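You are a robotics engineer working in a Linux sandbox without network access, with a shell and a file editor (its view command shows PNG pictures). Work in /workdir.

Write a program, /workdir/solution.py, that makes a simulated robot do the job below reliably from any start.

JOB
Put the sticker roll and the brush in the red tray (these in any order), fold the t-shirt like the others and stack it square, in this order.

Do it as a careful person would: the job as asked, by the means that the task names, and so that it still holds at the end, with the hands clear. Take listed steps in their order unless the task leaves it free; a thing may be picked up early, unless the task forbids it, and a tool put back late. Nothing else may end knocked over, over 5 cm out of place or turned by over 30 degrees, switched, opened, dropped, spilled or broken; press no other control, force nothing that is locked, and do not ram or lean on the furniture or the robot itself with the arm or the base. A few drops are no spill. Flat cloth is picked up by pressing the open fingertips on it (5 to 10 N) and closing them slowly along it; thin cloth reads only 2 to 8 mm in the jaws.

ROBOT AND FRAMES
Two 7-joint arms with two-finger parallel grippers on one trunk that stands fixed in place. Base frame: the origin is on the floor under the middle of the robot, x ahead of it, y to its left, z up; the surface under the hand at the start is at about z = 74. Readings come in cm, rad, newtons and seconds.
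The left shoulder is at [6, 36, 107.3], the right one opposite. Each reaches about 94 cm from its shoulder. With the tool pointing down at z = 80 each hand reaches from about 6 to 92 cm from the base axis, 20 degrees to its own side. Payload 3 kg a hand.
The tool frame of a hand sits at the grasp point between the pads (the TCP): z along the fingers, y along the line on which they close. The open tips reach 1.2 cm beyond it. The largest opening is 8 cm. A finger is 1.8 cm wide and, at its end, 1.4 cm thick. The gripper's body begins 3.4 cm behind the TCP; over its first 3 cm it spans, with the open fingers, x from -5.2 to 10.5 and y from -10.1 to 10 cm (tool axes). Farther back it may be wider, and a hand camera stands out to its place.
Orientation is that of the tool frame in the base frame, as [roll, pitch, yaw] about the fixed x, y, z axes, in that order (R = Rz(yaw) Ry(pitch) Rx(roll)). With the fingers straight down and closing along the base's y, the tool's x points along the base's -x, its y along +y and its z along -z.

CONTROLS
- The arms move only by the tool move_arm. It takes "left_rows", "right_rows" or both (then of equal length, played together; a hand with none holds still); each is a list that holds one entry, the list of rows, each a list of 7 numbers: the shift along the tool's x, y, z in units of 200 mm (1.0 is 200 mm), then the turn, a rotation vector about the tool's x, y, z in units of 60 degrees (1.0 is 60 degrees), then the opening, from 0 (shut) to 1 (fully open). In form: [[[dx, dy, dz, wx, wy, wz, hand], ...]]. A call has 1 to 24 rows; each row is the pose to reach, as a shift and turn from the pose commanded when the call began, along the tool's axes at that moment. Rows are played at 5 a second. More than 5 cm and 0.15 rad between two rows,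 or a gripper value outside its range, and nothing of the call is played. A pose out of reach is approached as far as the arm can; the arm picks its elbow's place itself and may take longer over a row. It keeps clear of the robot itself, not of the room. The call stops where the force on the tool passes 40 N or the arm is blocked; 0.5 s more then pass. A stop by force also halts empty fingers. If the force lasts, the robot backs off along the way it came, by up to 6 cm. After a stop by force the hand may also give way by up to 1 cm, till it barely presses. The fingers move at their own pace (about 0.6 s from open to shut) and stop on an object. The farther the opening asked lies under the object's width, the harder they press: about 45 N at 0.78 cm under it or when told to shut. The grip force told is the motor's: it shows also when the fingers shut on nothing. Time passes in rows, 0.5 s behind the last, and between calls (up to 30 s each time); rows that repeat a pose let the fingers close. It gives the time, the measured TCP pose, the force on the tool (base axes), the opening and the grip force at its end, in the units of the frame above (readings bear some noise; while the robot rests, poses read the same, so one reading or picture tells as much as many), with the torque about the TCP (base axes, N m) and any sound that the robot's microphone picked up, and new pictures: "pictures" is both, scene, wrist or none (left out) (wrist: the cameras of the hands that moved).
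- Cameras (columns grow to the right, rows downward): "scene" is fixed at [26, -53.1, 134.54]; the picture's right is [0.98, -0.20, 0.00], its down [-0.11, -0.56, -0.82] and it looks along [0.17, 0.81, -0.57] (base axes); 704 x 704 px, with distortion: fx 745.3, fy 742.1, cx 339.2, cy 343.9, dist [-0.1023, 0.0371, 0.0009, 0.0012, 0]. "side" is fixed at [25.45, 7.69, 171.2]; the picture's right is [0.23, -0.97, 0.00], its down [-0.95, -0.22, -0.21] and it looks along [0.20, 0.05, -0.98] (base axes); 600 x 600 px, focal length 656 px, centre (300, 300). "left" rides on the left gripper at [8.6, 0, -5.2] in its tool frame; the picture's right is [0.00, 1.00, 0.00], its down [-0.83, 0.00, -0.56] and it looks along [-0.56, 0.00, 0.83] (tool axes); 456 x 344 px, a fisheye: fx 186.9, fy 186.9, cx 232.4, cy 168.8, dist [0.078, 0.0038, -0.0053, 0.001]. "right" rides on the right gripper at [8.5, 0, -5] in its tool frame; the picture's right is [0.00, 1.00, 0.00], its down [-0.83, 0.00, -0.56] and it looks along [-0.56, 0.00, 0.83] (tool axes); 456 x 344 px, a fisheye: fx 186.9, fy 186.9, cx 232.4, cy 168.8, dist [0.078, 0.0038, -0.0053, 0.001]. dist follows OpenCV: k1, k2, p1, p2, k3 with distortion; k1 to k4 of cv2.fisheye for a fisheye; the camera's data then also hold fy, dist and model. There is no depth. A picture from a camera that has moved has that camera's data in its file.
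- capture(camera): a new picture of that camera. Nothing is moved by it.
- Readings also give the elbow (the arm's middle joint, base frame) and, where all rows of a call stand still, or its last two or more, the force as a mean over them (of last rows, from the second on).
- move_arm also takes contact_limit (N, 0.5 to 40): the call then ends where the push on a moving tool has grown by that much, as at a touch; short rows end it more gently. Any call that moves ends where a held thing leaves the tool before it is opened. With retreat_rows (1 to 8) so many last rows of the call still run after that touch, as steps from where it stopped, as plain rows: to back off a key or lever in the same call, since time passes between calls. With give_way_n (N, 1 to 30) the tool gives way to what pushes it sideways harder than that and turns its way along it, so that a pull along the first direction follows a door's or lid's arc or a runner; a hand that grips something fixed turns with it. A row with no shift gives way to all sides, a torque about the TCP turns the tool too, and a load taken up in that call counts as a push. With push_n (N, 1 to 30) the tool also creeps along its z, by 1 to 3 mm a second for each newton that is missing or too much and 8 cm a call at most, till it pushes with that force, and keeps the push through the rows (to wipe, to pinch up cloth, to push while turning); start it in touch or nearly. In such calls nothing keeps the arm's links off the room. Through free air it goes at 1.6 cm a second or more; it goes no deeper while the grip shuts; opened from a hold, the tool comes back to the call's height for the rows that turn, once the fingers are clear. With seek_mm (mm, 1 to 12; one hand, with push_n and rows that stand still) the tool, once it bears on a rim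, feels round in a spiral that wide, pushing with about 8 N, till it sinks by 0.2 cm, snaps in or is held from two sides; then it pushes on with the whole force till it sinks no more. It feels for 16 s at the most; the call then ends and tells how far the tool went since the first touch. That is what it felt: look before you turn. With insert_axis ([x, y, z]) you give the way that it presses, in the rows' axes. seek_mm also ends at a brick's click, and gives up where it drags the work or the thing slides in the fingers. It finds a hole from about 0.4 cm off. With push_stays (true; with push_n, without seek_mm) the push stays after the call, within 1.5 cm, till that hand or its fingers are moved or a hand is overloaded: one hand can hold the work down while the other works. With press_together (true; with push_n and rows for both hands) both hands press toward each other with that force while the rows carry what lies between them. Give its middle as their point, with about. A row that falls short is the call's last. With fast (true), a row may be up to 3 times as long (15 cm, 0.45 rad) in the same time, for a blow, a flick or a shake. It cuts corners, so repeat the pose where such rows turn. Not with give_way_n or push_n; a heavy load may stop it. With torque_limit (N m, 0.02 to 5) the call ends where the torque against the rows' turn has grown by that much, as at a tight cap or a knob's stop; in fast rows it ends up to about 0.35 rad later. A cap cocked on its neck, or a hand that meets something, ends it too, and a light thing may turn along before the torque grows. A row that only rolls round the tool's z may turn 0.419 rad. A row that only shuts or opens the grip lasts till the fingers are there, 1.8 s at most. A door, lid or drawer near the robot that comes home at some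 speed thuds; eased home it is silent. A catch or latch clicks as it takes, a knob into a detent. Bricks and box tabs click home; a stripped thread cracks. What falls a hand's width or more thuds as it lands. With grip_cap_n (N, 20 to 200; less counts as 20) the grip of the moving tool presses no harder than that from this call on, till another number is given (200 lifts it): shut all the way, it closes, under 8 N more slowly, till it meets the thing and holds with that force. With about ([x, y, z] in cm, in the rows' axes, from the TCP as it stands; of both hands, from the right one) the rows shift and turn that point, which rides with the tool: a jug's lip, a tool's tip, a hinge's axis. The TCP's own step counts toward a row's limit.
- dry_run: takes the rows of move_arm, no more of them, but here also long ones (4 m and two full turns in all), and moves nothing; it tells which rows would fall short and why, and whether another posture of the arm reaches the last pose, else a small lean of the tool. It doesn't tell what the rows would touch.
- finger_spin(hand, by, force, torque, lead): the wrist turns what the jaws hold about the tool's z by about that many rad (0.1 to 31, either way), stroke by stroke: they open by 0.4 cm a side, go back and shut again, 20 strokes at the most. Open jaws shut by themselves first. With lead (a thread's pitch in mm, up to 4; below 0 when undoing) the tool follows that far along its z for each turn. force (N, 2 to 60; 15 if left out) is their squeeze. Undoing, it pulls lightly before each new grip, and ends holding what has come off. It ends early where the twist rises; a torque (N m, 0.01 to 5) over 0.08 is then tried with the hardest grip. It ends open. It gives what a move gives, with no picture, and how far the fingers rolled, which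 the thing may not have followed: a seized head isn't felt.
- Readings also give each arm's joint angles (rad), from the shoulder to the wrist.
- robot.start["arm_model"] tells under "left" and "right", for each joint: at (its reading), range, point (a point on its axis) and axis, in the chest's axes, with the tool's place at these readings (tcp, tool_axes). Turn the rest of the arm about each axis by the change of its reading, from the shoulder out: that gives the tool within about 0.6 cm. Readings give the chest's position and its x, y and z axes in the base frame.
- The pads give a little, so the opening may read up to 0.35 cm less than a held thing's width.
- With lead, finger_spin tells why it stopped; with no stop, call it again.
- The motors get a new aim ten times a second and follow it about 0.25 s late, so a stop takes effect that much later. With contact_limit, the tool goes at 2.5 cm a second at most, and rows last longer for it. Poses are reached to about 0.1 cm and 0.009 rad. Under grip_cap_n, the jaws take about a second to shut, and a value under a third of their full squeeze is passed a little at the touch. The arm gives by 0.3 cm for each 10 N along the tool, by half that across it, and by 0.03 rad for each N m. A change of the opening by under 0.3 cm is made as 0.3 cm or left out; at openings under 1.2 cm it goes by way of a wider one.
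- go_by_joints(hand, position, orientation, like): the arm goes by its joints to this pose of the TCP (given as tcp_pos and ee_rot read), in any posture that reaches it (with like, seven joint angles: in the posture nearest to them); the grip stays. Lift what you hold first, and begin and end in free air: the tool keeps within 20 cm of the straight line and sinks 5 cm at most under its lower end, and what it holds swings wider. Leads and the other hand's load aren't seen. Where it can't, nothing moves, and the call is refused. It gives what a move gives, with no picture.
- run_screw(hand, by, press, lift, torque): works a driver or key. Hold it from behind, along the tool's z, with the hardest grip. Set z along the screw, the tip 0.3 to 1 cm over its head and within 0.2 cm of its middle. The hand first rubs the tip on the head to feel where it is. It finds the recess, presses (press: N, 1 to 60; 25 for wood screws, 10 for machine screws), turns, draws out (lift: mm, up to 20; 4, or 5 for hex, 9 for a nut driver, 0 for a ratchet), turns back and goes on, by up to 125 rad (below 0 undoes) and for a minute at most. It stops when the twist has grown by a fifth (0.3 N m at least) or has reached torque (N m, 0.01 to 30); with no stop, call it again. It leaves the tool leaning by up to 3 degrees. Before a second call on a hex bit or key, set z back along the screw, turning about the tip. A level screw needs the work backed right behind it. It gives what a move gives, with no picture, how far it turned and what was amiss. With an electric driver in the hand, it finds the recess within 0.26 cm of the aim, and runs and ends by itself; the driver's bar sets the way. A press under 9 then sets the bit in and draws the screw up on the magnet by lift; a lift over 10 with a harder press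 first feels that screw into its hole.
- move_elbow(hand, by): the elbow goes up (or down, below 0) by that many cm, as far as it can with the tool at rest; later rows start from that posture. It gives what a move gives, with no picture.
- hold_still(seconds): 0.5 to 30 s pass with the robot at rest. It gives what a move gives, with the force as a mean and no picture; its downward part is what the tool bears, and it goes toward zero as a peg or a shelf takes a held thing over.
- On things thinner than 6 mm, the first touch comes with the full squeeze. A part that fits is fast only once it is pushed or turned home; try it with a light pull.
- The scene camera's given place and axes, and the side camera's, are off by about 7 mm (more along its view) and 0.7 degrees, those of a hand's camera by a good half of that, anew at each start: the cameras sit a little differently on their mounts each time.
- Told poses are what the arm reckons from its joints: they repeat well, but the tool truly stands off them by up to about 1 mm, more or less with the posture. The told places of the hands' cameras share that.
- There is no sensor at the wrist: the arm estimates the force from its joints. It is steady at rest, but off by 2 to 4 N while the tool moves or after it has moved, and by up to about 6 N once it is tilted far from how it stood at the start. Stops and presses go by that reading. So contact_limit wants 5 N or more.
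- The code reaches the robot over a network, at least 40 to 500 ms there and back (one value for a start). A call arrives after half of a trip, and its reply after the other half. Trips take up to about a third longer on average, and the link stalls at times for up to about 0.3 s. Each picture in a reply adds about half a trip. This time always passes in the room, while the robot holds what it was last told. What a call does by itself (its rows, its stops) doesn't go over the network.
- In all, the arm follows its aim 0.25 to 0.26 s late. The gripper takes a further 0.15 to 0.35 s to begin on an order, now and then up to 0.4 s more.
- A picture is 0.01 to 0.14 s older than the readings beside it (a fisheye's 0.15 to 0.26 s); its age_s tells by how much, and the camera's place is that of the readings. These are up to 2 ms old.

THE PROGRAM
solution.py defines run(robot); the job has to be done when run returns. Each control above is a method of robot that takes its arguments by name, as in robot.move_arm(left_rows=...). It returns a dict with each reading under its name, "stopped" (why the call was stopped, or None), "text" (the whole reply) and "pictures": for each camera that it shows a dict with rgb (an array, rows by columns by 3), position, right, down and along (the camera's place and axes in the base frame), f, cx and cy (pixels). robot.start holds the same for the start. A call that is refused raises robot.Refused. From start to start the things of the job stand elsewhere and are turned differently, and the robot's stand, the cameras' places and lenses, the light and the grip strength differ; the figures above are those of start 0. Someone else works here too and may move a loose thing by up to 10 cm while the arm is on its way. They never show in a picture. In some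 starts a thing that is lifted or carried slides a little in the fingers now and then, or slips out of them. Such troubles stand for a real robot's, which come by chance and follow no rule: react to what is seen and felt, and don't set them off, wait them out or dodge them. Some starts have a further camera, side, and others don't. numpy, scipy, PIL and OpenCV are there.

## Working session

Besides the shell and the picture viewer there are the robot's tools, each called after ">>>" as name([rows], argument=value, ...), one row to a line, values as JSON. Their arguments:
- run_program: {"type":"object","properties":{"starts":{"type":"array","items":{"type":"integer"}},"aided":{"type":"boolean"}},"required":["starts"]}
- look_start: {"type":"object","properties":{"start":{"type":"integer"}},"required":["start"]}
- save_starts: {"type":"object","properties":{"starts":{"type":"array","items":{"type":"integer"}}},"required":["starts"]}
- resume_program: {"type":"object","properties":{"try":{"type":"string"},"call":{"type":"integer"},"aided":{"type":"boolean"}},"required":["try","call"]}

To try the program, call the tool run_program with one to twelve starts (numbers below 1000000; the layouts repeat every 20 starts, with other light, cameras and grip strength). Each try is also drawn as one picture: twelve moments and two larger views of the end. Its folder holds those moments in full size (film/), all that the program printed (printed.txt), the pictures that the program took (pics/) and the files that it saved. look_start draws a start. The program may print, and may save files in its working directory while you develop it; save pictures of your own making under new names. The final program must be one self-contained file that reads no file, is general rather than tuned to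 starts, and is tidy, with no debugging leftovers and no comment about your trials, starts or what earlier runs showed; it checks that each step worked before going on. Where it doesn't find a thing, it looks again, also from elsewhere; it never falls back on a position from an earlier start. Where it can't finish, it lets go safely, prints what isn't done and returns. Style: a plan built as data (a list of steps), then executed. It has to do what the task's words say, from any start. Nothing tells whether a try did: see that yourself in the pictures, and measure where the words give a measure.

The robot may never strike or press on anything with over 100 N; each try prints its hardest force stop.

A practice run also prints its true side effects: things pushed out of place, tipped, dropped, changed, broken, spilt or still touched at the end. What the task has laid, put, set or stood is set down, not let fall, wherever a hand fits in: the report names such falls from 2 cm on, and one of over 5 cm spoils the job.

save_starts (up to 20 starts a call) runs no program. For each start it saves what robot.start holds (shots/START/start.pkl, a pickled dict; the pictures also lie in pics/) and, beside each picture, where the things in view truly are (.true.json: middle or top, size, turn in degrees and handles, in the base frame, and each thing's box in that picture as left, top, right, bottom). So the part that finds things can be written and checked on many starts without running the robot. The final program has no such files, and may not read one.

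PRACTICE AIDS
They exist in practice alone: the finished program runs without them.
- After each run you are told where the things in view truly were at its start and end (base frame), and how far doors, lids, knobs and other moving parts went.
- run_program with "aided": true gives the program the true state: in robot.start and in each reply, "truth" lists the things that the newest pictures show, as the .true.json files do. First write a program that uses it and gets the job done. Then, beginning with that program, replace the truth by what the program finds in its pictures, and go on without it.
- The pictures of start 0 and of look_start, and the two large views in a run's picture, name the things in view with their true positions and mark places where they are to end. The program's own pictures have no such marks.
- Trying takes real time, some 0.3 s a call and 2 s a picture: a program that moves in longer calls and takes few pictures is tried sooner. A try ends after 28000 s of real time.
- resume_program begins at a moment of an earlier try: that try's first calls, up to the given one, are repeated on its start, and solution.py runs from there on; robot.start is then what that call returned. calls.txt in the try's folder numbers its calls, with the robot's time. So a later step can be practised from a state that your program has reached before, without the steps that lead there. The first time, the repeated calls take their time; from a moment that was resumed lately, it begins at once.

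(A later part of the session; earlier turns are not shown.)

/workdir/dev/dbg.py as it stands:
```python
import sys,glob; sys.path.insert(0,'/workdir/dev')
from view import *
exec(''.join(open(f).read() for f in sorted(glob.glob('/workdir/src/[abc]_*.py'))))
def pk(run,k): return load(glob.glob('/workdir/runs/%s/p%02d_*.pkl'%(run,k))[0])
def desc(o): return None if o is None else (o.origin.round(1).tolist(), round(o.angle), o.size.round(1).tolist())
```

View /workdir/v/a.jpg

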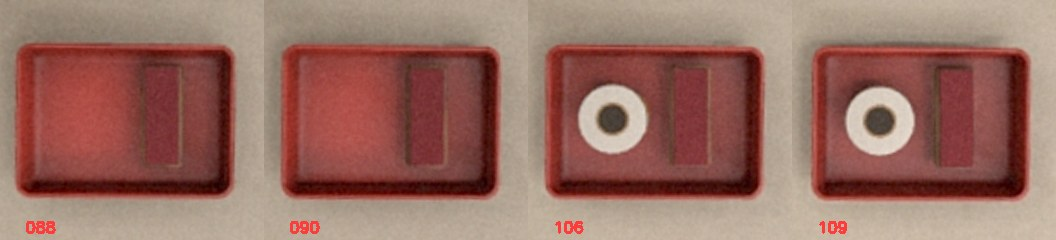

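>>> run_program(starts=[292,293,294,295,296,297,298,299,300,301,302,303])

```text
start 292: the program ran to its end; ended at 356 s after 178 calls; force stops 0; side effects: none; picture: runs/040_start292/film.png
truly, at the start (base frame, cm): sticker roll middle [51.1, 10.7, 75.5], turned 172.0 degrees; red tray top [33.0, 13.0, 74.4], turned 90.0 degrees; brush middle [46.0, 20.5, 75.2], turned -118.0 degrees; teal t-shirt middle [50.9, -23.0, 74.2], its own corners (two of the hem, then the upper outer ends) [[24.9, -41.2, 74.2], [24.9, -4.8, 74.3], [63.6, 4.5, 74.3], [63.6, -50.4, 74.3]], the middle of its top edge [73.3, -23.0, 74.2], 100% lying open; box lid middle [81.0, 29.0, 84.2], turned -86.0 degrees; shoe box middle [81.0, 29.0, 79.8], turned -86.0 degrees; folded teal t-shirt middle [41.9, -63.8, 77.1], turned -89.0 degrees
truly, at the end (base frame, cm): sticker roll middle [32.9, 17.0, 75.9], turned 151.0 degrees; red tray top [33.0, 13.0, 74.4], turned 90.0 degrees; brush middle [33.0, 9.9, 75.6], turned 0.0 degrees; teal t-shirt middle [42.0, -63.7, 79.1], its own corners (two of the hem, then the upper outer ends) [[53.5, -60.4, 79.6], [55.0, -67.1, 79.5], [45.4, -58.3, 79.9], [44.5, -69.3, 79.1]], the middle of its top edge [53.3, -63.7, 79.7], 27% lying open; red tray middle [33.0, 13.0, 75.5], turned -90.0 degrees; box lid middle [81.0, 29.0, 84.2], turned -86.0 degrees; folded teal t-shirt middle [41.3, -63.8, 77.1], turned -89.0 degrees; folded teal t-shirt middle [42.7, -63.4, 75.0], turned -91.0 degrees; shoe box middle [81.0, 29.0, 79.8], turned -86.0 degrees
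Done

start 293: the program ran to its end; ended at 353 s after 176 calls; force stops 0; side effects: none; picture: runs/040_start293/film.png
truly, at the start (base frame, cm): sticker roll middle [49.3, 17.8, 75.5], turned 119.0 degrees; red tray top [33.0, 23.0, 74.4], turned 90.0 degrees; brush middle [49.6, 35.6, 75.2], turned 87.0 degrees; teal t-shirt middle [50.9, -13.0, 74.2], its own corners (two of the hem, then the upper outer ends) [[24.9, -31.2, 74.2], [24.9, 5.2, 74.3], [63.6, 14.5, 74.3], [63.6, -40.4, 74.3]], the middle of its top edge [73.3, -13.0, 74.2], 100% lying open; red tray middle [33.0, 23.0, 75.5], turned -90.0 degrees; box lid middle [81.0, 39.0, 84.2], turned -86.0 degrees; shoe box middle [81.0, 39.0, 79.8], turned -86.0 degrees
truly, at the end (base frame, cm): sticker roll middle [33.1, 25.5, 75.9], turned 99.0 degrees; red tray top [33.0, 23.0, 74.4], turned 90.0 degrees; brush middle [33.2, 19.9, 75.6], turned -180.0 degrees; teal t-shirt middle [46.4, -56.7, 79.1], its own corners (two of the hem, then the upper outer ends) [[58.1, -50.5, 78.7], [59.6, -58.6, 78.6], [47.1, -50.3, 79.5], [48.8, -62.4, 79.1]], the middle of its top edge [57.9, -54.0, 79.0], 28% lying open; red tray middle [33.0, 23.0, 75.5], turned -90.0 degrees; folded teal t-shirt middle [46.1, -56.7, 77.1], turned -81.0 degrees; folded teal t-shirt middle [47.6, -55.5, 75.0], turned -83.0 degrees; box lid middle [81.0, 39.0, 84.2], turned -86.0 degrees; shoe box middle [81.0, 39.0, 79.8], turned -86.0 degrees
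Done

start 294: the program ran to its end; ended at 374 s after 187 calls; force stops 0; side effects: none; picture: runs/040_start294/film.png
truly, at the start (base frame, cm): sticker roll middle [62.6, 15.5, 75.5], turned -146.0 degrees; red tray top [36.5, 17.7, 74.4], turned 2.0 degrees; brush middle [52.8, 9.6, 75.2], turned 4.0 degrees; teal t-shirt middle [50.9, -23.0, 74.2], its own corners (two of the hem, then the upper outer ends) [[24.9, -41.2, 74.2], [24.9, -4.8, 74.3], [63.6, 4.5, 74.3], [63.6, -50.5, 74.3]], the middle of its top edge [73.3, -23.0, 74.2], 100% lying open; red tray middle [36.5, 17.7, 75.5], turned -178.0 degrees; box lid middle [81.0, 29.0, 84.2], turned -86.0 degrees; shoe box middle [81.0, 29.0, 79.8], turned -86.0 degrees
truly, at the end (base frame, cm): sticker roll middle [33.6, 17.8, 75.9], turned -149.0 degrees; red tray top [36.5, 17.7, 74.4], turned 2.0 degrees; brush middle [39.9, 18.2, 75.6], turned -88.0 degrees; teal t-shirt middle [44.2, -64.0, 79.1], its own corners (two of the hem, then the upper outer ends) [[56.4, -57.4, 79.0], [55.6, -71.0, 79.8], [47.2, -58.3, 79.1], [45.2, -69.4, 79.2]], the middle of its top edge [55.7, -64.5, 79.8], 28% lying open; red tray middle [36.5, 17.7, 75.5], turned -178.0 degrees; box lid middle [81.0, 29.0, 84.2], turned -86.0 degrees; folded teal t-shirt middle [44.0, -64.1, 77.1], turned -94.0 degrees; folded teal t-shirt middle [45.4, -64.2, 75.0], turned -96.0 degrees; shoe box middle [81.0, 29.0, 79.8], turned -86.0 degrees
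Done

start 295: the program ran to its end; ended at 426 s after 177 calls; force stops 0; side effects: none; picture: runs/040_start295/film.png
truly, at the start (base frame, cm): sticker roll middle [51.8, 13.8, 75.5], turned 76.0 degrees; red tray top [33.0, 18.0, 74.4], turned 90.0 degrees; brush middle [49.1, 23.6, 75.2], turned -79.0 degrees; teal t-shirt middle [50.9, -18.0, 74.2], its own corners (two of the hem, then the upper outer ends) [[24.9, -36.2, 74.2], [24.9, 0.2, 74.3], [63.6, 9.5, 74.3], [63.6, -45.5, 74.3]], the middle of its top edge [73.3, -18.0, 74.2], 100% lying open; box lid middle [81.0, 34.0, 84.2], turned -86.0 degrees; shoe box middle [81.0, 34.0, 79.8], turned -86.0 degrees; red tray middle [33.0, 18.0, 75.5], turned -90.0 degrees
truly, at the end (base frame, cm): sticker roll middle [33.1, 20.5, 75.9], turned 56.0 degrees; red tray top [33.0, 18.0, 74.4], turned 90.0 degrees; brush middle [32.9, 14.8, 75.6], turned 0.0 degrees; teal t-shirt middle [39.2, -59.6, 79.1], its own corners (two of the hem, then the upper outer ends) [[51.5, -56.5, 79.2], [51.5, -65.5, 78.9], [41.9, -53.9, 79.5], [40.5, -66.1, 79.1]], the middle of its top edge [51.0, -60.6, 78.9], 28% lying open; red tray middle [33.0, 18.0, 75.5], turned -90.0 degrees; folded teal t-shirt middle [40.0, -60.0, 77.1], turned -98.0 degrees; folded teal t-shirt middle [41.1, -60.4, 75.0], turned -101.0 degrees; box lid middle [81.0, 34.0, 84.2], turned -86.0 degrees; shoe box middle [81.0, 34.0, 79.8], turned -86.0 degrees
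Done

start 296: the program ran to its end; ended at 349 s after 177 calls; force stops 0; side effects: none; picture: runs/040_start296/film.png
truly, at the start (base frame, cm): sticker roll middle [55.2, 2.1, 75.5], turned 109.0 degrees; red tray top [43.0, 13.0, 74.4], turned 90.0 degrees; brush middle [64.2, 23.7, 75.2], turned 21.0 degrees; teal t-shirt middle [60.9, -23.0, 74.2], its own corners (two of the hem, then the upper outer ends) [[34.9, -41.2, 74.2], [34.9, -4.8, 74.3], [73.6, 4.5, 74.3], [73.6, -50.4, 74.3]], the middle of its top edge [83.3, -23.0, 74.2], 100% lying open; box lid middle [91.0, 29.0, 84.2], turned -86.0 degrees; red tray middle [43.0, 13.0, 75.5], turned -90.0 degrees; shoe box middle [91.0, 29.0, 79.8], turned -86.0 degrees; folded teal t-shirt middle [50.8, -65.0, 77.1], turned -64.0 degrees; folded teal t-shirt middle [51.5, -64.2, 75.0], turned -66.0 degrees
truly, at the end (base frame, cm): sticker roll middle [43.2, 17.3, 75.9], turned 89.0 degrees; red tray top [43.0, 13.0, 74.4], turned 90.0 degrees; brush middle [42.9, 10.0, 75.6], turned 0.0 degrees; teal t-shirt middle [50.6, -65.0, 79.1], its own corners (two of the hem, then the upper outer ends) [[60.3, -56.1, 78.4], [63.6, -63.6, 79.1], [50.4, -58.6, 79.5], [54.7, -69.2, 79.1]], the middle of its top edge [61.8, -61.2, 78.9], 28% lying open; red tray middle [43.0, 13.0, 75.5], turned -90.0 degrees; folded teal t-shirt middle [50.5, -65.1, 77.1], turned -64.0 degrees; folded teal t-shirt middle [51.4, -64.2, 75.0], turned -66.0 degrees; box lid middle [91.0, 29.0, 84.2], turned -86.0 degrees
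Done

start 297: the program ran to its end; ended at 318 s after 169 calls; force stops 0; side effects: none; picture: runs/040_start297/film.png
truly, at the start (base frame, cm): sticker roll middle [60.1, 15.3, 75.5], turned 63.0 degrees; red tray top [43.0, 23.0, 74.4], turned 90.0 degrees; brush middle [62.5, 25.3, 75.2], turned 26.0 degrees; teal t-shirt middle [60.9, -13.0, 74.2], its own corners (two of the hem, then the upper outer ends) [[34.9, -31.2, 74.2], [34.9, 5.2, 74.3], [73.6, 14.5, 74.3], [73.6, -40.5, 74.3]], the middle of its top edge [83.3, -13.0, 74.2], 100% lying open; red tray middle [43.0, 23.0, 75.5], turned -90.0 degrees; box lid middle [91.0, 39.0, 84.2], turned -86.0 degrees; folded teal t-shirt middle [57.1, -55.8, 77.1], turned -66.0 degrees; folded teal t-shirt middle [57.9, -54.9, 75.0], turned -68.0 degrees; shoe box middle [91.0, 39.0, 79.8], turned -86.0 degrees
truly, at the end (base frame, cm): sticker roll middle [43.2, 20.7, 75.9], turned 44.0 degrees; red tray top [43.0, 23.0, 74.4], turned 90.0 degrees; brush middle [43.0, 26.2, 75.6], turned 0.0 degrees; teal t-shirt middle [56.6, -55.4, 79.1], its own corners (two of the hem, then the upper outer ends) [[66.5, -46.3, 78.5], [69.8, -54.3, 79.1], [58.8, -49.9, 79.7], [60.8, -59.3, 79.1]], the middle of its top edge [66.8, -50.7, 78.9], 28% lying open; red tray middle [43.0, 23.0, 75.5], turned -90.0 degrees; folded teal t-shirt middle [57.9, -54.9, 75.0], turned -68.0 degrees
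Done

start 298: the program ran to its end; ended at 390 s after 184 calls; force stops 0; side effects: none; picture: runs/040_start298/film.png
truly, at the start (base frame, cm): sticker roll middle [58.7, 12.9, 75.5], turned -162.0 degrees; red tray top [43.0, 13.0, 74.4], turned 90.0 degrees; brush middle [56.7, 21.5, 75.2], turned -14.0 degrees; teal t-shirt middle [60.9, -23.0, 74.2], its own corners (two of the hem, then the upper outer ends) [[34.9, -41.2, 74.2], [34.9, -4.8, 74.3], [73.6, 4.5, 74.3], [73.6, -50.4, 74.3]], the middle of its top edge [83.3, -23.0, 74.2], 100% lying open; red tray middle [43.0, 13.0, 75.5], turned -90.0 degrees; box lid middle [91.0, 29.0, 84.2], turned -86.0 degrees; shoe box middle [91.0, 29.0, 79.8], turned -86.0 degrees
truly, at the end (base frame, cm): sticker roll middle [42.9, 16.9, 75.9], turned 178.0 degrees; red tray top [43.0, 13.0, 74.4], turned 90.0 degrees; brush middle [43.0, 10.0, 75.6], turned 0.0 degrees; teal t-shirt middle [51.7, -63.2, 79.1], its own corners (two of the hem, then the upper outer ends) [[64.0, -58.3, 79.0], [62.9, -69.2, 79.0], [56.2, -58.4, 79.5], [52.7, -69.2, 79.1]], the middle of its top edge [64.0, -64.8, 78.7], 29% lying open; red tray middle [43.0, 13.0, 75.5], turned -90.0 degrees; folded teal t-shirt middle [52.1, -63.1, 77.1], turned -98.0 degrees; folded teal t-shirt middle [53.1, -63.5, 75.0], turned -100.0 degrees; box lid middle [91.0, 29.0, 84.2], turned -86.0 degrees
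Done

start 299: the program ran to its end; ended at 341 s after 183 calls; force stops 0; side effects: none; picture: runs/040_start299/film.png
truly, at the start (base frame, cm): sticker roll middle [49.4, 16.4, 75.5], turned 40.0 degrees; red tray top [33.0, 23.0, 74.4], turned 90.0 degrees; brush middle [60.6, 23.5, 75.2], turned 156.0 degrees; teal t-shirt middle [50.9, -13.0, 74.2], its own corners (two of the hem, then the upper outer ends) [[24.9, -31.2, 74.2], [24.9, 5.2, 74.3], [63.6, 14.5, 74.3], [63.6, -40.4, 74.3]], the middle of its top edge [73.3, -13.0, 74.2], 100% lying open; box lid middle [81.0, 39.0, 84.2], turned -86.0 degrees; red tray middle [33.0, 23.0, 75.5], turned -90.0 degrees; shoe box middle [81.0, 39.0, 79.8], turned -86.0 degrees
truly, at the end (base frame, cm): sticker roll middle [33.1, 25.5, 75.9], turned 21.0 degrees; red tray top [33.0, 23.0, 74.4], turned 90.0 degrees; brush middle [33.2, 19.8, 75.6], turned -180.0 degrees; teal t-shirt middle [38.4, -52.8, 79.1], its own corners (two of the hem, then the upper outer ends) [[49.2, -45.8, 78.9], [51.2, -56.0, 79.0], [39.9, -46.8, 79.5], [42.5, -59.1, 79.1]], the middle of its top edge [50.2, -50.6, 78.9], 28% lying open; red tray middle [33.0, 23.0, 75.5], turned -90.0 degrees; folded teal t-shirt middle [40.3, -51.6, 75.0], turned -82.0 degrees; box lid middle [81.0, 39.0, 84.2], turned -86.0 degrees; shoe box middle [81.0, 39.0, 79.8], turned -86.0 degrees
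Done

start 300: the program ran to its end; ended at 397 s after 178 calls; force stops 0; side effects: none; picture: runs/040_start300/film.png
truly, at the start (base frame, cm): sticker roll middle [52.0, 18.7, 75.5], turned 73.0 degrees; red tray top [38.0, 28.0, 74.4], turned 90.0 degrees; brush middle [54.4, 41.1, 75.2], turned -155.0 degrees; teal t-shirt middle [55.9, -8.0, 74.2], its own corners (two of the hem, then the upper outer ends) [[29.9, -26.2, 74.2], [29.9, 10.2, 74.3], [68.6, 19.5, 74.3], [68.6, -35.5, 74.3]], the middle of its top edge [78.3, -8.0, 74.2], 100% lying open; red tray middle [38.0, 28.0, 75.5], turned -90.0 degrees
truly, at the end (base frame, cm): sticker roll middle [38.2, 32.1, 75.9], turned 53.0 degrees; red tray top [38.0, 28.0, 74.4], turned 90.0 degrees; brush middle [37.9, 25.0, 75.6], turned -179.0 degrees; teal t-shirt middle [42.2, -47.7, 79.1], its own corners (two of the hem, then the upper outer ends) [[54.3, -43.4, 79.1], [55.1, -53.4, 78.9], [45.5, -42.5, 79.6], [44.2, -53.5, 79.1]], the middle of its top edge [53.6, -47.5, 79.3], 28% lying open; folded teal t-shirt middle [42.6, -48.0, 77.1], turned -90.0 degrees; red tray middle [38.0, 28.0, 75.5], turned -90.0 degrees; folded teal t-shirt middle [43.6, -47.6, 75.0], turned -92.0 degrees; box lid middle [86.0, 44.0, 84.2], turned -86.0 degrees
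Done

start 301: the program ran to its end; ended at 402 s after 178 calls; force stops 0; side effects: none; picture: runs/040_start301/film.png
truly, at the start (base frame, cm): sticker roll middle [58.7, 4.5, 75.5], turned 97.0 degrees; red tray top [43.0, 13.0, 74.4], turned 90.0 degrees; brush middle [59.5, 21.5, 75.2], turned -55.0 degrees; teal t-shirt middle [60.9, -23.0, 74.2], its own corners (two of the hem, then the upper outer ends) [[34.9, -41.2, 74.2], [34.9, -4.8, 74.3], [73.6, 4.5, 74.3], [73.6, -50.5, 74.3]], the middle of its top edge [83.3, -23.0, 74.2], 100% lying open; red tray middle [43.0, 13.0, 75.5], turned -90.0 degrees; folded teal t-shirt middle [48.6, -61.2, 77.1], turned -97.0 degrees; folded teal t-shirt middle [49.5, -61.6, 75.0], turned -100.0 degrees
truly, at the end (base frame, cm): sticker roll middle [43.0, 17.0, 75.9], turned 77.0 degrees; red tray top [43.0, 13.0, 74.4], turned 90.0 degrees; brush middle [42.9, 10.0, 75.6], turned 0.0 degrees; teal t-shirt middle [47.7, -61.1, 79.1], its own corners (two of the hem, then the upper outer ends) [[60.3, -57.9, 79.1], [59.2, -67.3, 79.0], [50.4, -54.9, 79.5], [49.6, -67.5, 79.1]], the middle of its top edge [59.5, -62.4, 78.9], 28% lying open; red tray middle [43.0, 13.0, 75.5], turned -90.0 degrees; folded teal t-shirt middle [48.5, -61.2, 77.1], turned -97.0 degrees; folded teal t-shirt middle [49.5, -61.6, 75.0], turned -100.0 degrees; box lid middle [91.0, 29.0, 84.2], turned -86.0 degrees
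Done

start 302: the program ran to its end; ended at 353 s after 178 calls; force stops 0; side effects: none; picture: runs/040_start302/film.png
truly, at the start (base frame, cm): sticker roll middle [59.9, 9.1, 75.5], turned 88.0 degrees; red tray top [43.0, 13.0, 74.4], turned 90.0 degrees; brush middle [64.0, 18.9, 75.2], turned 26.0 degrees; teal t-shirt middle [60.9, -23.0, 74.2], its own corners (two of the hem, then the upper outer ends) [[34.9, -41.2, 74.2], [34.9, -4.8, 74.3], [73.6, 4.5, 74.3], [73.6, -50.4, 74.3]], the middle of its top edge [83.3, -23.0, 74.2], 100% lying open; red tray middle [43.0, 13.0, 75.5], turned -90.0 degrees; box lid middle [91.0, 29.0, 84.2], turned -86.0 degrees
truly, at the end (base frame, cm): sticker roll middle [42.9, 17.0, 75.9], turned 68.0 degrees; red tray top [43.0, 13.0, 74.4], turned 90.0 degrees; brush middle [42.6, 10.4, 75.6], turned 0.0 degrees; teal t-shirt middle [51.1, -65.4, 79.1], its own corners (two of the hem, then the upper outer ends) [[63.6, -59.9, 78.9], [61.1, -75.6, 79.6], [53.8, -59.6, 79.3], [51.4, -70.0, 79.2]], the middle of its top edge [63.1, -65.8, 79.6], 29% lying open; red tray middle [43.0, 13.0, 75.5], turned -90.0 degrees; folded teal t-shirt middle [50.6, -65.4, 77.1], turned -98.0 degrees; folded teal t-shirt middle [52.8, -66.0, 75.0], turned -100.0 degrees; box lid middle [91.0, 29.0, 84.2], turned -86.0 degrees
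Done

start 303: the program ran to its end; ended at 356 s after 170 calls; force stops 0; side effects: none; picture: runs/040_start303/film.png
truly, at the start (base frame, cm): sticker roll middle [58.1, 15.0, 75.5], turned 82.0 degrees; red tray top [43.0, 18.0, 74.4], turned 90.0 degrees; brush middle [74.8, 15.4, 75.2], turned -83.0 degrees; teal t-shirt middle [60.9, -18.0, 74.2], its own corners (two of the hem, then the upper outer ends) [[34.9, -36.2, 74.2], [34.9, 0.2, 74.3], [73.6, 9.5, 74.3], [73.6, -45.4, 74.3]], the middle of its top edge [83.3, -18.0, 74.2], 100% lying open; red tray middle [43.0, 18.0, 75.5], turned -90.0 degrees; box lid middle [91.0, 34.0, 84.2], turned -86.0 degrees; folded teal t-shirt middle [46.4, -50.5, 77.1], turned -92.0 degrees; folded teal t-shirt middle [47.3, -50.4, 75.0], turned -94.0 degrees; shoe box middle [91.0, 34.0, 79.8], turned -86.0 degrees
truly, at the end (base frame, cm): sticker roll middle [43.2, 22.1, 75.9], turned 62.0 degrees; red tray top [43.0, 18.0, 74.4], turned 90.0 degrees; brush middle [42.9, 15.0, 75.6], turned -1.0 degrees; teal t-shirt middle [46.1, -50.5, 79.1], its own corners (two of the hem, then the upper outer ends) [[58.3, -46.3, 79.1], [58.1, -55.3, 79.0], [48.6, -43.7, 79.5], [48.3, -56.6, 79.1]], the middle of its top edge [57.7, -50.4, 79.3], 27% lying open; red tray middle [43.0, 18.0, 75.5], turned -90.0 degrees; folded teal t-shirt middle [46.2, -50.5, 77.1], turned -92.0 degrees; folded teal t-shirt middle [47.2, -50.4, 75.0], turned -94.0 degrees; box lid middle [91.0, 34.0, 84.2], turned -86.0 degrees
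Done
```

```bash
cd /workdir; python3 dev/fin.py 040 "292:41.3,-63.8,-89 293:46.1,-56.7,-81 294:44.0,-64.1,-94 295:40.0,-60.0,-98 296:50.5,-65.1,-64 297:57.0,-55.8,-66 298:52.1,-63.1,-98 299:39.2,-52.8,-79 300:42.6,-48.0,-90 301:48.5,-61.2,-97 302:50.6,-65.4,-98 303:46.2,-50.5,-92"
```

```text
292 beyond pile: collar 1.6 fold -1.2 left -0.0 right -0.0 | outline 24.8 x 21.3 turned -1.0 fill 0.92 | collar off -0.2 | creased 20
293 beyond pile: collar 1.5 fold -0.8 left 0.2 right 0.1 | outline 24.7 x 21.4 turned 2.9 fill 0.92 | collar off 0.8 | creased 5
294 beyond pile: collar 1.5 fold -0.5 left 1.3 right 0.1 | outline 24.8 x 22.5 turned 4.0 fill 0.91 | collar off 0.6 | creased 18
295 beyond pile: collar 1.0 fold 0.4 left 1.0 right 0.2 | outline 24.8 x 21.5 turned 3.9 fill 0.93 | collar off 0.9 | creased 8
296 beyond pile: collar 1.5 fold -0.6 left -0.1 right 0.7 | outline 24.9 x 21.8 turned -3.6 fill 0.91 | collar off -1.2 | creased 7
297 beyond pile: collar 0.6 fold -0.1 left 0.5 right -0.3 | outline 24.8 x 21.7 turned 0.3 fill 0.93 | collar off 0.5 | creased 12
298 beyond pile: collar 1.6 fold 0.1 left 1.0 right 0.2 | outline 25.5 x 22.8 turned 3.8 fill 0.88 | collar off 0.4 | creased 26
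299 beyond pile: collar 0.6 fold 0.4 left 0.7 right -0.1 | outline 25.4 x 22.1 turned 0.3 fill 0.89 | collar off 0.4 | creased 15
300 beyond pile: collar 0.5 fold -0.0 left 0.6 right -0.2 | outline 24.8 x 21.8 turned 0.0 fill 0.93 | collar off 0.2 | creased 10
301 beyond pile: collar 0.7 fold 0.4 left -0.1 right -0.0 | outline 25.5 x 21.4 turned 0.3 fill 0.91 | collar off 0.1 | creased 5
302 beyond pile: collar 1.9 fold -0.6 left 1.1 right 0.9 | outline 25.1 x 22.9 turned 2.8 fill 0.90 | collar off 1.0 | creased 5
303 beyond pile: collar 1.3 fold -0.3 left 0.4 right -0.3 | outline 25.0 x 21.3 turned 2.0 fill 0.92 | collar off 0.9 | creased 9
```

View /workdir/v/a.jpg

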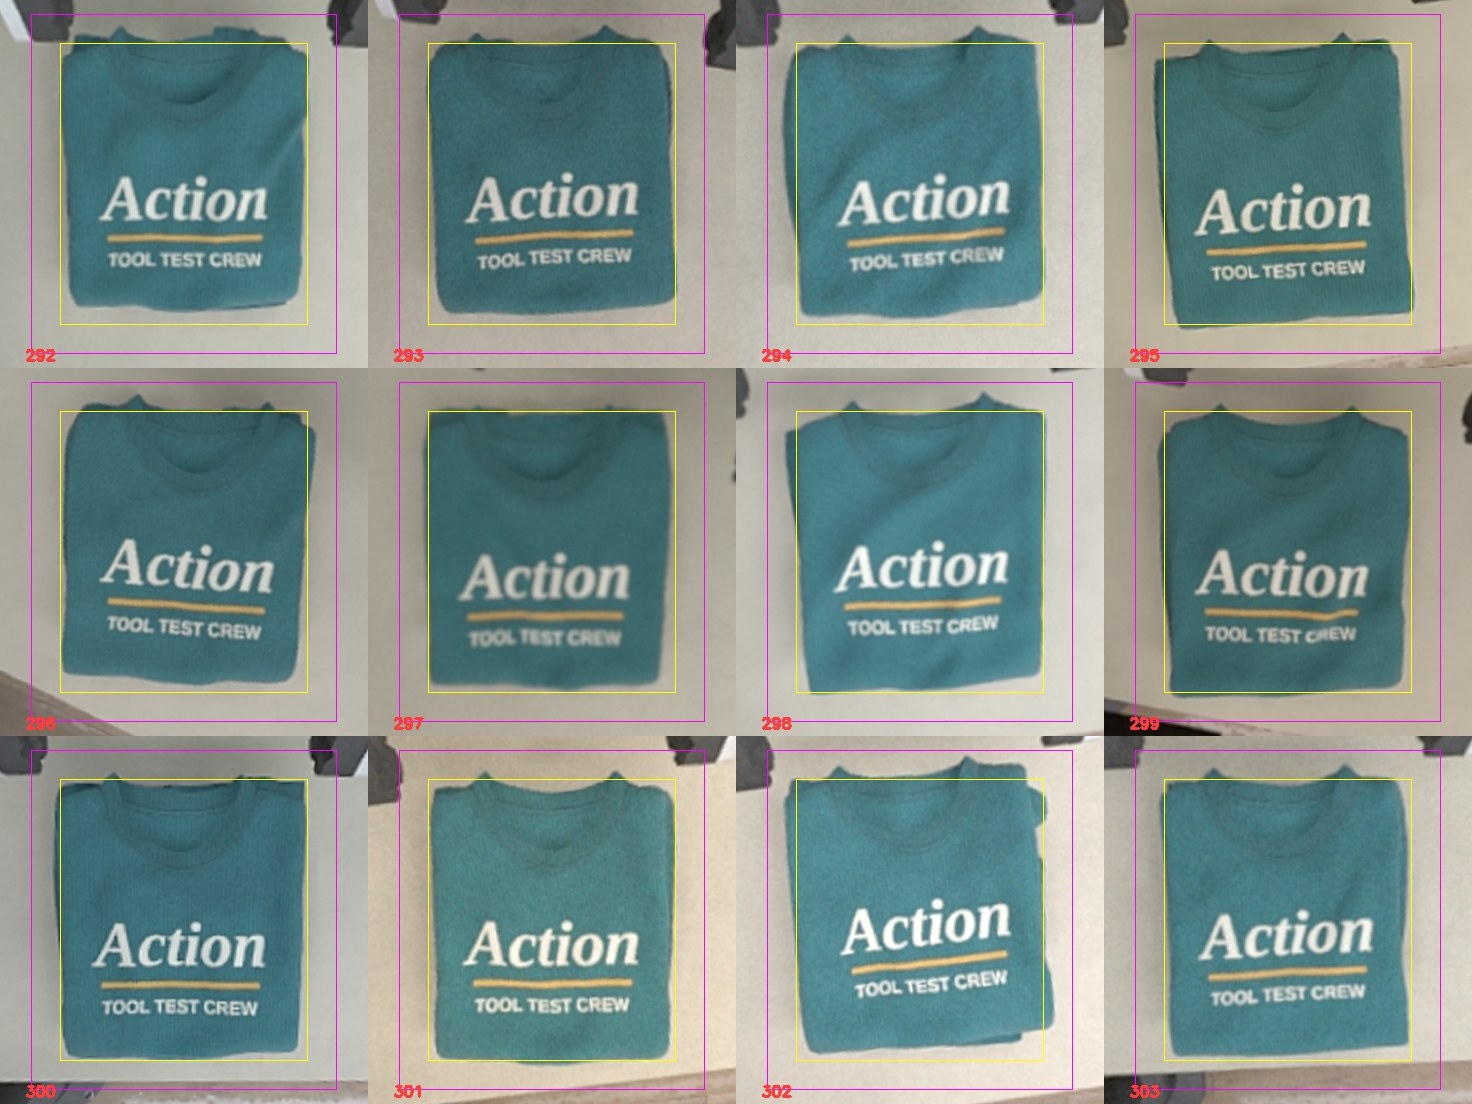

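>>> run_program(starts=[304,305,306,307,308,309,310,311,315,317,319,322])

```text
start 304: the program ran to its end; ended at 379 s after 191 calls; force stops 0; side effects: none; picture: runs/041_start304/film.png
truly, at the start (base frame, cm): sticker roll middle [56.6, 7.9, 75.5], turned 106.0 degrees; red tray top [43.0, 13.0, 74.4], turned 90.0 degrees; brush middle [59.9, 25.4, 75.2], turned 149.0 degrees; teal t-shirt middle [60.9, -23.0, 74.2], its own corners (two of the hem, then the upper outer ends) [[34.9, -41.2, 74.2], [34.9, -4.8, 74.3], [73.6, 4.5, 74.3], [73.6, -50.5, 74.3]], the middle of its top edge [83.3, -23.0, 74.2], 100% lying open; red tray middle [43.0, 13.0, 75.5], turned -90.0 degrees; box lid middle [91.0, 29.0, 84.2], turned -86.0 degrees; shoe box middle [91.0, 29.0, 79.8], turned -86.0 degrees
truly, at the end (base frame, cm): sticker roll middle [43.1, 10.0, 75.9], turned 86.0 degrees; red tray top [43.0, 13.0, 74.4], turned 90.0 degrees; brush middle [43.0, 15.9, 75.6], turned -179.0 degrees; teal t-shirt middle [52.1, -66.8, 79.1], its own corners (two of the hem, then the upper outer ends) [[61.9, -58.4, 79.1], [65.5, -67.2, 79.4], [51.8, -59.9, 79.6], [55.1, -73.3, 79.1]], the middle of its top edge [63.3, -62.3, 78.9], 28% lying open; red tray middle [43.0, 13.0, 75.5], turned -90.0 degrees; folded teal t-shirt middle [53.0, -66.1, 77.1], turned -68.0 degrees; folded teal t-shirt middle [53.9, -65.0, 75.0], turned -71.0 degrees; box lid middle [91.0, 29.0, 84.2], turned -86.0 degrees
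Trying to put the brush in the tray: the arm was stopped (stopped in row 6 (left hand): the held thing left the tool; the commanded pose is now the measured one)
Done

start 305: the program ran to its end; ended at 367 s after 177 calls; force stops 0; side effects: none; picture: runs/041_start305/film.png
truly, at the start (base frame, cm): sticker roll middle [65.5, 8.5, 75.5], turned -83.0 degrees; red tray top [38.0, 13.0, 74.4], turned 90.0 degrees; brush middle [53.2, 7.6, 75.2], turned 74.0 degrees; teal t-shirt middle [55.9, -23.0, 74.2], its own corners (two of the hem, then the upper outer ends) [[29.9, -41.2, 74.2], [29.9, -4.8, 74.3], [68.6, 4.5, 74.3], [68.6, -50.5, 74.3]], the middle of its top edge [78.3, -23.0, 74.2], 100% lying open; red tray middle [38.0, 13.0, 75.5], turned -90.0 degrees; box lid middle [86.0, 29.0, 84.2], turned -86.0 degrees
truly, at the end (base frame, cm): sticker roll middle [38.0, 17.0, 75.9], turned -104.0 degrees; red tray top [38.0, 13.0, 74.4], turned 90.0 degrees; brush middle [38.1, 10.1, 75.6], turned -180.0 degrees; teal t-shirt middle [46.8, -64.6, 79.2], its own corners (two of the hem, then the upper outer ends) [[57.7, -58.1, 79.1], [59.8, -67.4, 78.8], [48.9, -58.2, 79.5], [49.3, -70.5, 79.1]], the middle of its top edge [58.8, -62.9, 78.8], 28% lying open; red tray middle [38.0, 13.0, 75.5], turned -90.0 degrees; folded teal t-shirt middle [46.8, -64.8, 77.1], turned -85.0 degrees; folded teal t-shirt middle [48.9, -63.9, 75.0], turned -87.0 degrees; box lid middle [86.0, 29.0, 84.2], turned -86.0 degrees; shoe box middle [86.0, 29.0, 79.8], turned -86.0 degrees
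Done

start 306: the program ran to its end; ended at 363 s after 187 calls; force stops 0; side effects: none; picture: runs/041_start306/film.png
truly, at the start (base frame, cm): sticker roll middle [53.6, 15.4, 75.5], turned 80.0 degrees; red tray top [38.0, 28.0, 74.4], turned 90.0 degrees; brush middle [62.7, 35.1, 75.2], turned -139.0 degrees; teal t-shirt middle [55.9, -8.0, 74.2], its own corners (two of the hem, then the upper outer ends) [[29.9, -26.2, 74.2], [29.9, 10.2, 74.3], [68.6, 19.5, 74.3], [68.6, -35.4, 74.3]], the middle of its top edge [78.3, -8.0, 74.2], 100% lying open; red tray middle [38.0, 28.0, 75.5], turned -90.0 degrees; box lid middle [86.0, 44.0, 84.2], turned -86.0 degrees; shoe box middle [86.0, 44.0, 79.8], turned -86.0 degrees
truly, at the end (base frame, cm): sticker roll middle [38.1, 31.9, 75.9], turned 60.0 degrees; red tray top [38.0, 28.0, 74.4], turned 90.0 degrees; brush middle [37.8, 25.1, 75.6], turned 180.0 degrees; teal t-shirt middle [43.4, -44.4, 79.2], its own corners (two of the hem, then the upper outer ends) [[55.0, -39.7, 79.2], [55.2, -49.0, 78.9], [48.2, -41.1, 79.2], [45.8, -50.2, 79.1]], the middle of its top edge [55.6, -44.3, 78.7], 28% lying open; folded teal t-shirt middle [44.1, -44.3, 77.1], turned -89.0 degrees; folded teal t-shirt middle [45.1, -43.9, 75.0], turned -91.0 degrees; red tray middle [38.0, 28.0, 75.5], turned -90.0 degrees; box lid middle [86.0, 44.0, 84.2], turned -86.0 degrees
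Done

start 307: the program ran to its end; ended at 167 s after 101 calls; force stops 6, the hardest at 43 N; side effects: none; picture: runs/041_start307/film.png
truly, at the start (base frame, cm): sticker roll middle [60.4, 18.7, 75.5], turned -51.0 degrees; red tray top [38.0, 23.0, 74.4], turned 90.0 degrees; brush middle [65.0, 30.4, 75.2], turned 111.0 degrees; teal t-shirt middle [55.9, -13.0, 74.2], its own corners (two of the hem, then the upper outer ends) [[29.9, -31.2, 74.2], [29.9, 5.2, 74.3], [68.6, 14.5, 74.3], [68.6, -40.4, 74.3]], the middle of its top edge [78.3, -13.0, 74.2], 100% lying open; red tray middle [38.0, 23.0, 75.5], turned -90.0 degrees; box lid middle [86.0, 39.0, 84.2], turned -86.0 degrees; shoe box middle [86.0, 39.0, 79.8], turned -86.0 degrees
truly, at the end (base frame, cm): sticker roll middle [60.4, 18.7, 75.5], turned -51.0 degrees; red tray top [38.0, 23.0, 74.4], turned 90.0 degrees; brush middle [70.5, 24.1, 75.2], turned 109.0 degrees; teal t-shirt middle [55.9, -13.0, 74.2], its own corners (two of the hem, then the upper outer ends) [[29.9, -31.2, 74.2], [29.9, 5.2, 74.3], [68.6, 14.5, 74.3], [68.6, -40.4, 74.3]], the middle of its top edge [78.3, -13.0, 74.2], 100% lying open; box lid middle [87.2, 39.1, 84.2], turned -85.0 degrees; shoe box middle [87.2, 39.1, 79.8], turned -85.0 degrees; folded teal t-shirt middle [52.3, -56.0, 77.1], turned -64.0 degrees; folded teal t-shirt middle [53.0, -55.2, 75.0], turned -66.0 degrees; red tray middle [38.0, 23.0, 75.5], turned -90.0 degrees
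Trying to put the brush in the tray: the brush is not in the fingers
Trying to put the brush in the tray: the arm was stopped (stopped in row 2 (left hand): the force on the tool passed its limit at 40 N (the readings are from after the stop); the commanded pose is now the measured one)
Trying to put the brush in the tray: the arm was stopped (stopped in row 2 (left hand): the force on the tool passed its limit at 40 N (the readings are from after the stop); the commanded pose is now the measured one)
Trying to put the brush in the tray: the arm was stopped (stopped in row 2 (left hand): the force on the tool passed its limit at 40 N (the readings are from after the stop); the commanded pose is now the measured one)
Trying to put the brush in the tray: the arm was stopped (stopped in row 2 (left hand): the force on the tool passed its limit at 40 N (the readings are from after the stop); the commanded pose is now the measured one)
Trying to put the brush in the tray: the arm was stopped (stopped in row 2 (left hand): the force on the tool passed its limit at 43 N (the readings are from after the stop); the commanded pose is now the measured one)
Trying to put the brush in the tray: the arm was stopped (stopped in row 2 (left hand): the force on the tool passed its limit at 41 N (the readings are from after the stop); the commanded pose is now the measured one)
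Not done: put the brush in the tray; put the sticker roll in the tray; fold the left side in; fold the right side in; bring the hem within reach; fold the shirt in half; turn it face up; measure the pile; turn the shirt like the pile; line it up behind the pile; draw it onto the pile; smooth it; square it on the pile; clear the hands

start 308: the program ran to its end; ended at 348 s after 172 calls; force stops 0; side effects: none; picture: runs/041_start308/film.png
truly, at the start (base frame, cm): sticker roll middle [64.2, 17.0, 75.5], turned 45.0 degrees; red tray top [43.0, 18.0, 74.4], turned 90.0 degrees; brush middle [65.8, 30.6, 75.2], turned -131.0 degrees; teal t-shirt middle [60.9, -18.0, 74.2], its own corners (two of the hem, then the upper outer ends) [[34.9, -36.2, 74.2], [34.9, 0.2, 74.3], [73.6, 9.5, 74.3], [73.6, -45.4, 74.3]], the middle of its top edge [83.3, -18.0, 74.2], 100% lying open; red tray middle [43.0, 18.0, 75.5], turned -90.0 degrees
truly, at the end (base frame, cm): sticker roll middle [43.1, 22.0, 75.9], turned 25.0 degrees; red tray top [43.0, 18.0, 74.4], turned 90.0 degrees; brush middle [43.0, 14.9, 75.6], turned 180.0 degrees; teal t-shirt middle [52.9, -57.9, 79.1], its own corners (two of the hem, then the upper outer ends) [[65.2, -52.0, 78.6], [65.7, -60.8, 79.0], [54.6, -52.1, 79.6], [55.6, -63.5, 79.1]], the middle of its top edge [64.2, -57.6, 79.2], 29% lying open; red tray middle [43.0, 18.0, 75.5], turned -90.0 degrees; folded teal t-shirt middle [53.0, -58.3, 77.1], turned -87.0 degrees; folded teal t-shirt middle [54.5, -57.6, 75.0], turned -89.0 degrees; box lid middle [91.0, 34.0, 84.2], turned -86.0 degrees
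Done

start 309: the program ran to its end; ended at 328 s after 176 calls; force stops 0; side effects: none; picture: runs/041_start309/film.png
truly, at the start (base frame, cm): sticker roll middle [36.0, 33.6, 75.5], turned 97.0 degrees; red tray top [33.0, 18.0, 74.4], turned 90.0 degrees; brush middle [55.9, 21.9, 75.2], turned 162.0 degrees; teal t-shirt middle [50.9, -18.0, 74.2], its own corners (two of the hem, then the upper outer ends) [[24.9, -36.2, 74.2], [24.9, 0.2, 74.3], [63.6, 9.5, 74.3], [63.6, -45.4, 74.3]], the middle of its top edge [73.3, -18.0, 74.2], 100% lying open; box lid middle [81.0, 34.0, 84.2], turned -86.0 degrees; shoe box middle [81.0, 34.0, 79.8], turned -86.0 degrees; red tray middle [33.0, 18.0, 75.5], turned -90.0 degrees
truly, at the end (base frame, cm): sticker roll middle [33.0, 21.0, 75.9], turned 76.0 degrees; red tray top [33.0, 18.0, 74.4], turned 90.0 degrees; brush middle [33.2, 15.0, 75.6], turned -180.0 degrees; teal t-shirt middle [37.4, -58.4, 79.2], its own corners (two of the hem, then the upper outer ends) [[48.6, -52.3, 78.7], [49.3, -61.2, 79.1], [39.8, -52.0, 79.7], [39.9, -64.2, 79.1]], the middle of its top edge [49.5, -57.1, 79.0], 27% lying open; red tray middle [33.0, 18.0, 75.5], turned -90.0 degrees; folded teal t-shirt middle [37.2, -58.0, 77.1], turned -82.0 degrees; folded teal t-shirt middle [39.0, -56.9, 75.0], turned -84.0 degrees; box lid middle [81.0, 34.0, 84.2], turned -86.0 degrees; shoe box middle [81.0, 34.0, 79.8], turned -86.0 degrees
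Done

start 310: the program ran to its end; ended at 365 s after 204 calls; force stops 0; side effects: none; picture: runs/041_start310/film.png
truly, at the start (base frame, cm): sticker roll middle [42.2, 23.0, 75.5], turned 29.0 degrees; red tray top [48.8, 38.5, 74.4], turned 79.0 degrees; brush middle [63.7, 34.6, 75.2], turned 157.0 degrees; teal t-shirt middle [60.9, -8.0, 74.2], its own corners (two of the hem, then the upper outer ends) [[34.9, -26.2, 74.2], [34.9, 10.2, 74.3], [73.6, 19.5, 74.3], [73.6, -35.5, 74.3]], the middle of its top edge [83.3, -8.0, 74.2], 100% lying open; red tray middle [48.8, 38.5, 75.5], turned -101.0 degrees
truly, at the end (base frame, cm): sticker roll middle [49.5, 41.5, 75.9], turned -2.0 degrees; red tray top [48.8, 38.5, 74.4], turned 79.0 degrees; brush middle [48.3, 35.7, 76.1], turned 169.0 degrees; teal t-shirt middle [56.6, -50.2, 79.2], its own corners (two of the hem, then the upper outer ends) [[69.0, -43.8, 78.4], [69.1, -55.4, 78.7], [59.9, -48.4, 79.0], [58.8, -55.0, 79.2]], the middle of its top edge [68.4, -50.7, 78.8], 28% lying open; folded teal t-shirt middle [56.2, -49.9, 77.1], turned -90.0 degrees; red tray middle [48.8, 38.5, 75.5], turned -101.0 degrees; folded teal t-shirt middle [57.7, -49.6, 75.0], turned -92.0 degrees
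Trying to put the brush in the tray: the fingers meet something on their way down
Trying to put the brush in the tray: the arm was stopped (stopped in row 4 (left hand): the held thing left the tool; the commanded pose is now the measured one)
Done

start 311: the program ran to its end; ended at 322 s after 177 calls; force stops 0; side effects: none; picture: runs/041_start311/film.png
truly, at the start (base frame, cm): sticker roll middle [51.6, 15.3, 75.5], turned 71.0 degrees; red tray top [33.0, 23.0, 74.4], turned 90.0 degrees; brush middle [48.0, 24.9, 75.2], turned -17.0 degrees; teal t-shirt middle [50.9, -13.0, 74.2], its own corners (two of the hem, then the upper outer ends) [[24.9, -31.2, 74.2], [24.9, 5.2, 74.3], [63.6, 14.5, 74.3], [63.6, -40.5, 74.3]], the middle of its top edge [73.3, -13.0, 74.2], 100% lying open; box lid middle [81.0, 39.0, 84.2], turned -86.0 degrees; red tray middle [33.0, 23.0, 75.5], turned -90.0 degrees; shoe box middle [81.0, 39.0, 79.8], turned -86.0 degrees
truly, at the end (base frame, cm): sticker roll middle [33.2, 25.4, 75.9], turned 50.0 degrees; red tray top [33.0, 23.0, 74.4], turned 90.0 degrees; brush middle [33.2, 19.7, 75.6], turned 0.0 degrees; teal t-shirt middle [36.9, -52.2, 79.1], its own corners (two of the hem, then the upper outer ends) [[48.3, -45.7, 79.0], [50.8, -56.4, 78.7], [38.4, -46.0, 79.5], [39.2, -57.9, 79.2]], the middle of its top edge [48.7, -50.6, 78.9], 29% lying open; red tray middle [33.0, 23.0, 75.5], turned -90.0 degrees; folded teal t-shirt middle [37.0, -52.9, 77.1], turned -84.0 degrees; folded teal t-shirt middle [38.4, -52.0, 75.0], turned -87.0 degrees; box lid middle [81.0, 39.0, 84.2], turned -86.0 degrees; shoe box middle [81.0, 39.0, 79.8], turned -86.0 degrees
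Done

start 315: the program ran to its end; ended at 390 s after 179 calls; force stops 0; side effects: none; picture: runs/041_start315/film.png
truly, at the start (base frame, cm): sticker roll middle [51.8, 13.8, 75.5], turned 76.0 degrees; red tray top [33.0, 18.0, 74.4], turned 90.0 degrees; brush middle [49.1, 23.6, 75.2], turned -79.0 degrees; teal t-shirt middle [50.9, -18.0, 74.2], its own corners (two of the hem, then the upper outer ends) [[24.9, -36.2, 74.2], [24.9, 0.2, 74.3], [63.6, 9.5, 74.3], [63.6, -45.5, 74.3]], the middle of its top edge [73.3, -18.0, 74.2], 100% lying open; box lid middle [81.0, 34.0, 84.2], turned -86.0 degrees; shoe box middle [81.0, 34.0, 79.8], turned -86.0 degrees; red tray middle [33.0, 18.0, 75.5], turned -90.0 degrees
truly, at the end (base frame, cm): sticker roll middle [33.1, 20.6, 75.9], turned 56.0 degrees; red tray top [33.0, 18.0, 74.4], turned 90.0 degrees; brush middle [33.2, 15.1, 75.6], turned 0.0 degrees; teal t-shirt middle [40.0, -59.8, 79.1], its own corners (two of the hem, then the upper outer ends) [[52.3, -57.0, 79.1], [52.1, -65.5, 78.8], [43.3, -53.9, 79.5], [41.7, -66.2, 79.1]], the middle of its top edge [51.7, -61.1, 79.3], 27% lying open; red tray middle [33.0, 18.0, 75.5], turned -90.0 degrees; folded teal t-shirt middle [39.9, -59.9, 77.1], turned -98.0 degrees; folded teal t-shirt middle [41.1, -60.4, 75.0], turned -101.0 degrees; box lid middle [81.0, 34.0, 84.2], turned -86.0 degrees; shoe box middle [81.0, 34.0, 79.8], turned -86.0 degrees
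Done

start 317: the program ran to its end; ended at 325 s after 169 calls; force stops 0; side effects: none; picture: runs/041_start317/film.png
truly, at the start (base frame, cm): sticker roll middle [60.1, 15.3, 75.5], turned 63.0 degrees; red tray top [43.0, 23.0, 74.4], turned 90.0 degrees; brush middle [62.5, 25.3, 75.2], turned 26.0 degrees; teal t-shirt middle [60.9, -13.0, 74.2], its own corners (two of the hem, then the upper outer ends) [[34.9, -31.2, 74.2], [34.9, 5.2, 74.3], [73.6, 14.5, 74.3], [73.6, -40.5, 74.3]], the middle of its top edge [83.3, -13.0, 74.2], 100% lying open; red tray middle [43.0, 23.0, 75.5], turned -90.0 degrees; box lid middle [91.0, 39.0, 84.2], turned -86.0 degrees; shoe box middle [91.0, 39.0, 79.8], turned -86.0 degrees
truly, at the end (base frame, cm): sticker roll middle [42.9, 20.0, 75.9], turned 44.0 degrees; red tray top [43.0, 23.0, 74.4], turned 90.0 degrees; brush middle [43.0, 25.9, 75.6], turned 0.0 degrees; teal t-shirt middle [57.0, -56.1, 79.0], its own corners (two of the hem, then the upper outer ends) [[66.5, -47.0, 78.2], [71.1, -56.3, 77.7], [57.3, -50.6, 79.6], [61.1, -60.9, 79.1]], the middle of its top edge [67.3, -50.9, 78.7], 29% lying open; red tray middle [43.0, 23.0, 75.5], turned -90.0 degrees; folded teal t-shirt middle [56.2, -56.2, 77.1], turned -66.0 degrees; folded teal t-shirt middle [57.7, -55.0, 75.0], turned -68.0 degrees
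Done

start 319: the program ran to its end; ended at 370 s after 184 calls; force stops 0; side effects: none; picture: runs/041_start319/film.png
truly, at the start (base frame, cm): sticker roll middle [49.4, 16.4, 75.5], turned 40.0 degrees; red tray top [33.0, 23.0, 74.4], turned 90.0 degrees; brush middle [60.6, 23.5, 75.2], turned 156.0 degrees; teal t-shirt middle [50.9, -13.0, 74.2], its own corners (two of the hem, then the upper outer ends) [[24.9, -31.2, 74.2], [24.9, 5.2, 74.3], [63.6, 14.5, 74.3], [63.6, -40.4, 74.3]], the middle of its top edge [73.3, -13.0, 74.2], 100% lying open; red tray middle [33.0, 23.0, 75.5], turned -90.0 degrees; box lid middle [81.0, 39.0, 84.2], turned -86.0 degrees; shoe box middle [81.0, 39.0, 79.8], turned -86.0 degrees
truly, at the end (base frame, cm): sticker roll middle [33.0, 25.5, 75.9], turned 21.0 degrees; red tray top [33.0, 23.0, 74.4], turned 90.0 degrees; brush middle [33.1, 19.9, 75.6], turned -179.0 degrees; teal t-shirt middle [38.0, -52.5, 79.1], its own corners (two of the hem, then the upper outer ends) [[48.0, -43.2, 79.3], [50.7, -54.0, 79.1], [40.7, -46.9, 79.4], [41.5, -58.0, 79.1]], the middle of its top edge [49.5, -50.2, 78.8], 28% lying open; red tray middle [33.0, 23.0, 75.5], turned -90.0 degrees; folded teal t-shirt middle [38.9, -52.8, 77.1], turned -79.0 degrees; folded teal t-shirt middle [40.3, -51.6, 75.0], turned -82.0 degrees; box lid middle [81.0, 39.0, 84.2], turned -86.0 degrees; shoe box middle [81.0, 39.0, 79.8], turned -86.0 degrees
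Done

start 322: the program ran to its end; ended at 360 s after 177 calls; force stops 0; side effects: none; picture: runs/041_start322/film.png
truly, at the start (base frame, cm): sticker roll middle [59.9, 9.1, 75.5], turned 88.0 degrees; red tray top [43.0, 13.0, 74.4], turned 90.0 degrees; brush middle [64.0, 18.9, 75.2], turned 26.0 degrees; teal t-shirt middle [60.9, -23.0, 74.2], its own corners (two of the hem, then the upper outer ends) [[34.9, -41.2, 74.2], [34.9, -4.8, 74.3], [73.6, 4.5, 74.3], [73.6, -50.4, 74.3]], the middle of its top edge [83.3, -23.0, 74.2], 100% lying open; red tray middle [43.0, 13.0, 75.5], turned -90.0 degrees; box lid middle [91.0, 29.0, 84.2], turned -86.0 degrees
truly, at the end (base frame, cm): sticker roll middle [42.7, 10.1, 75.9], turned 69.0 degrees; red tray top [43.0, 13.0, 74.4], turned 90.0 degrees; brush middle [43.0, 16.0, 75.6], turned 0.0 degrees; teal t-shirt middle [51.8, -65.1, 79.1], its own corners (two of the hem, then the upper outer ends) [[64.6, -60.7, 79.1], [64.2, -70.9, 78.8], [54.4, -59.4, 79.5], [53.5, -70.7, 79.1]], the middle of its top edge [63.2, -65.7, 79.5], 29% lying open; red tray middle [43.0, 13.0, 75.5], turned -90.0 degrees; folded teal t-shirt middle [51.9, -65.7, 77.1], turned -97.0 degrees; folded teal t-shirt middle [52.9, -66.0, 75.0], turned -100.0 degrees; box lid middle [91.0, 29.0, 84.2], turned -86.0 degrees
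Done
```

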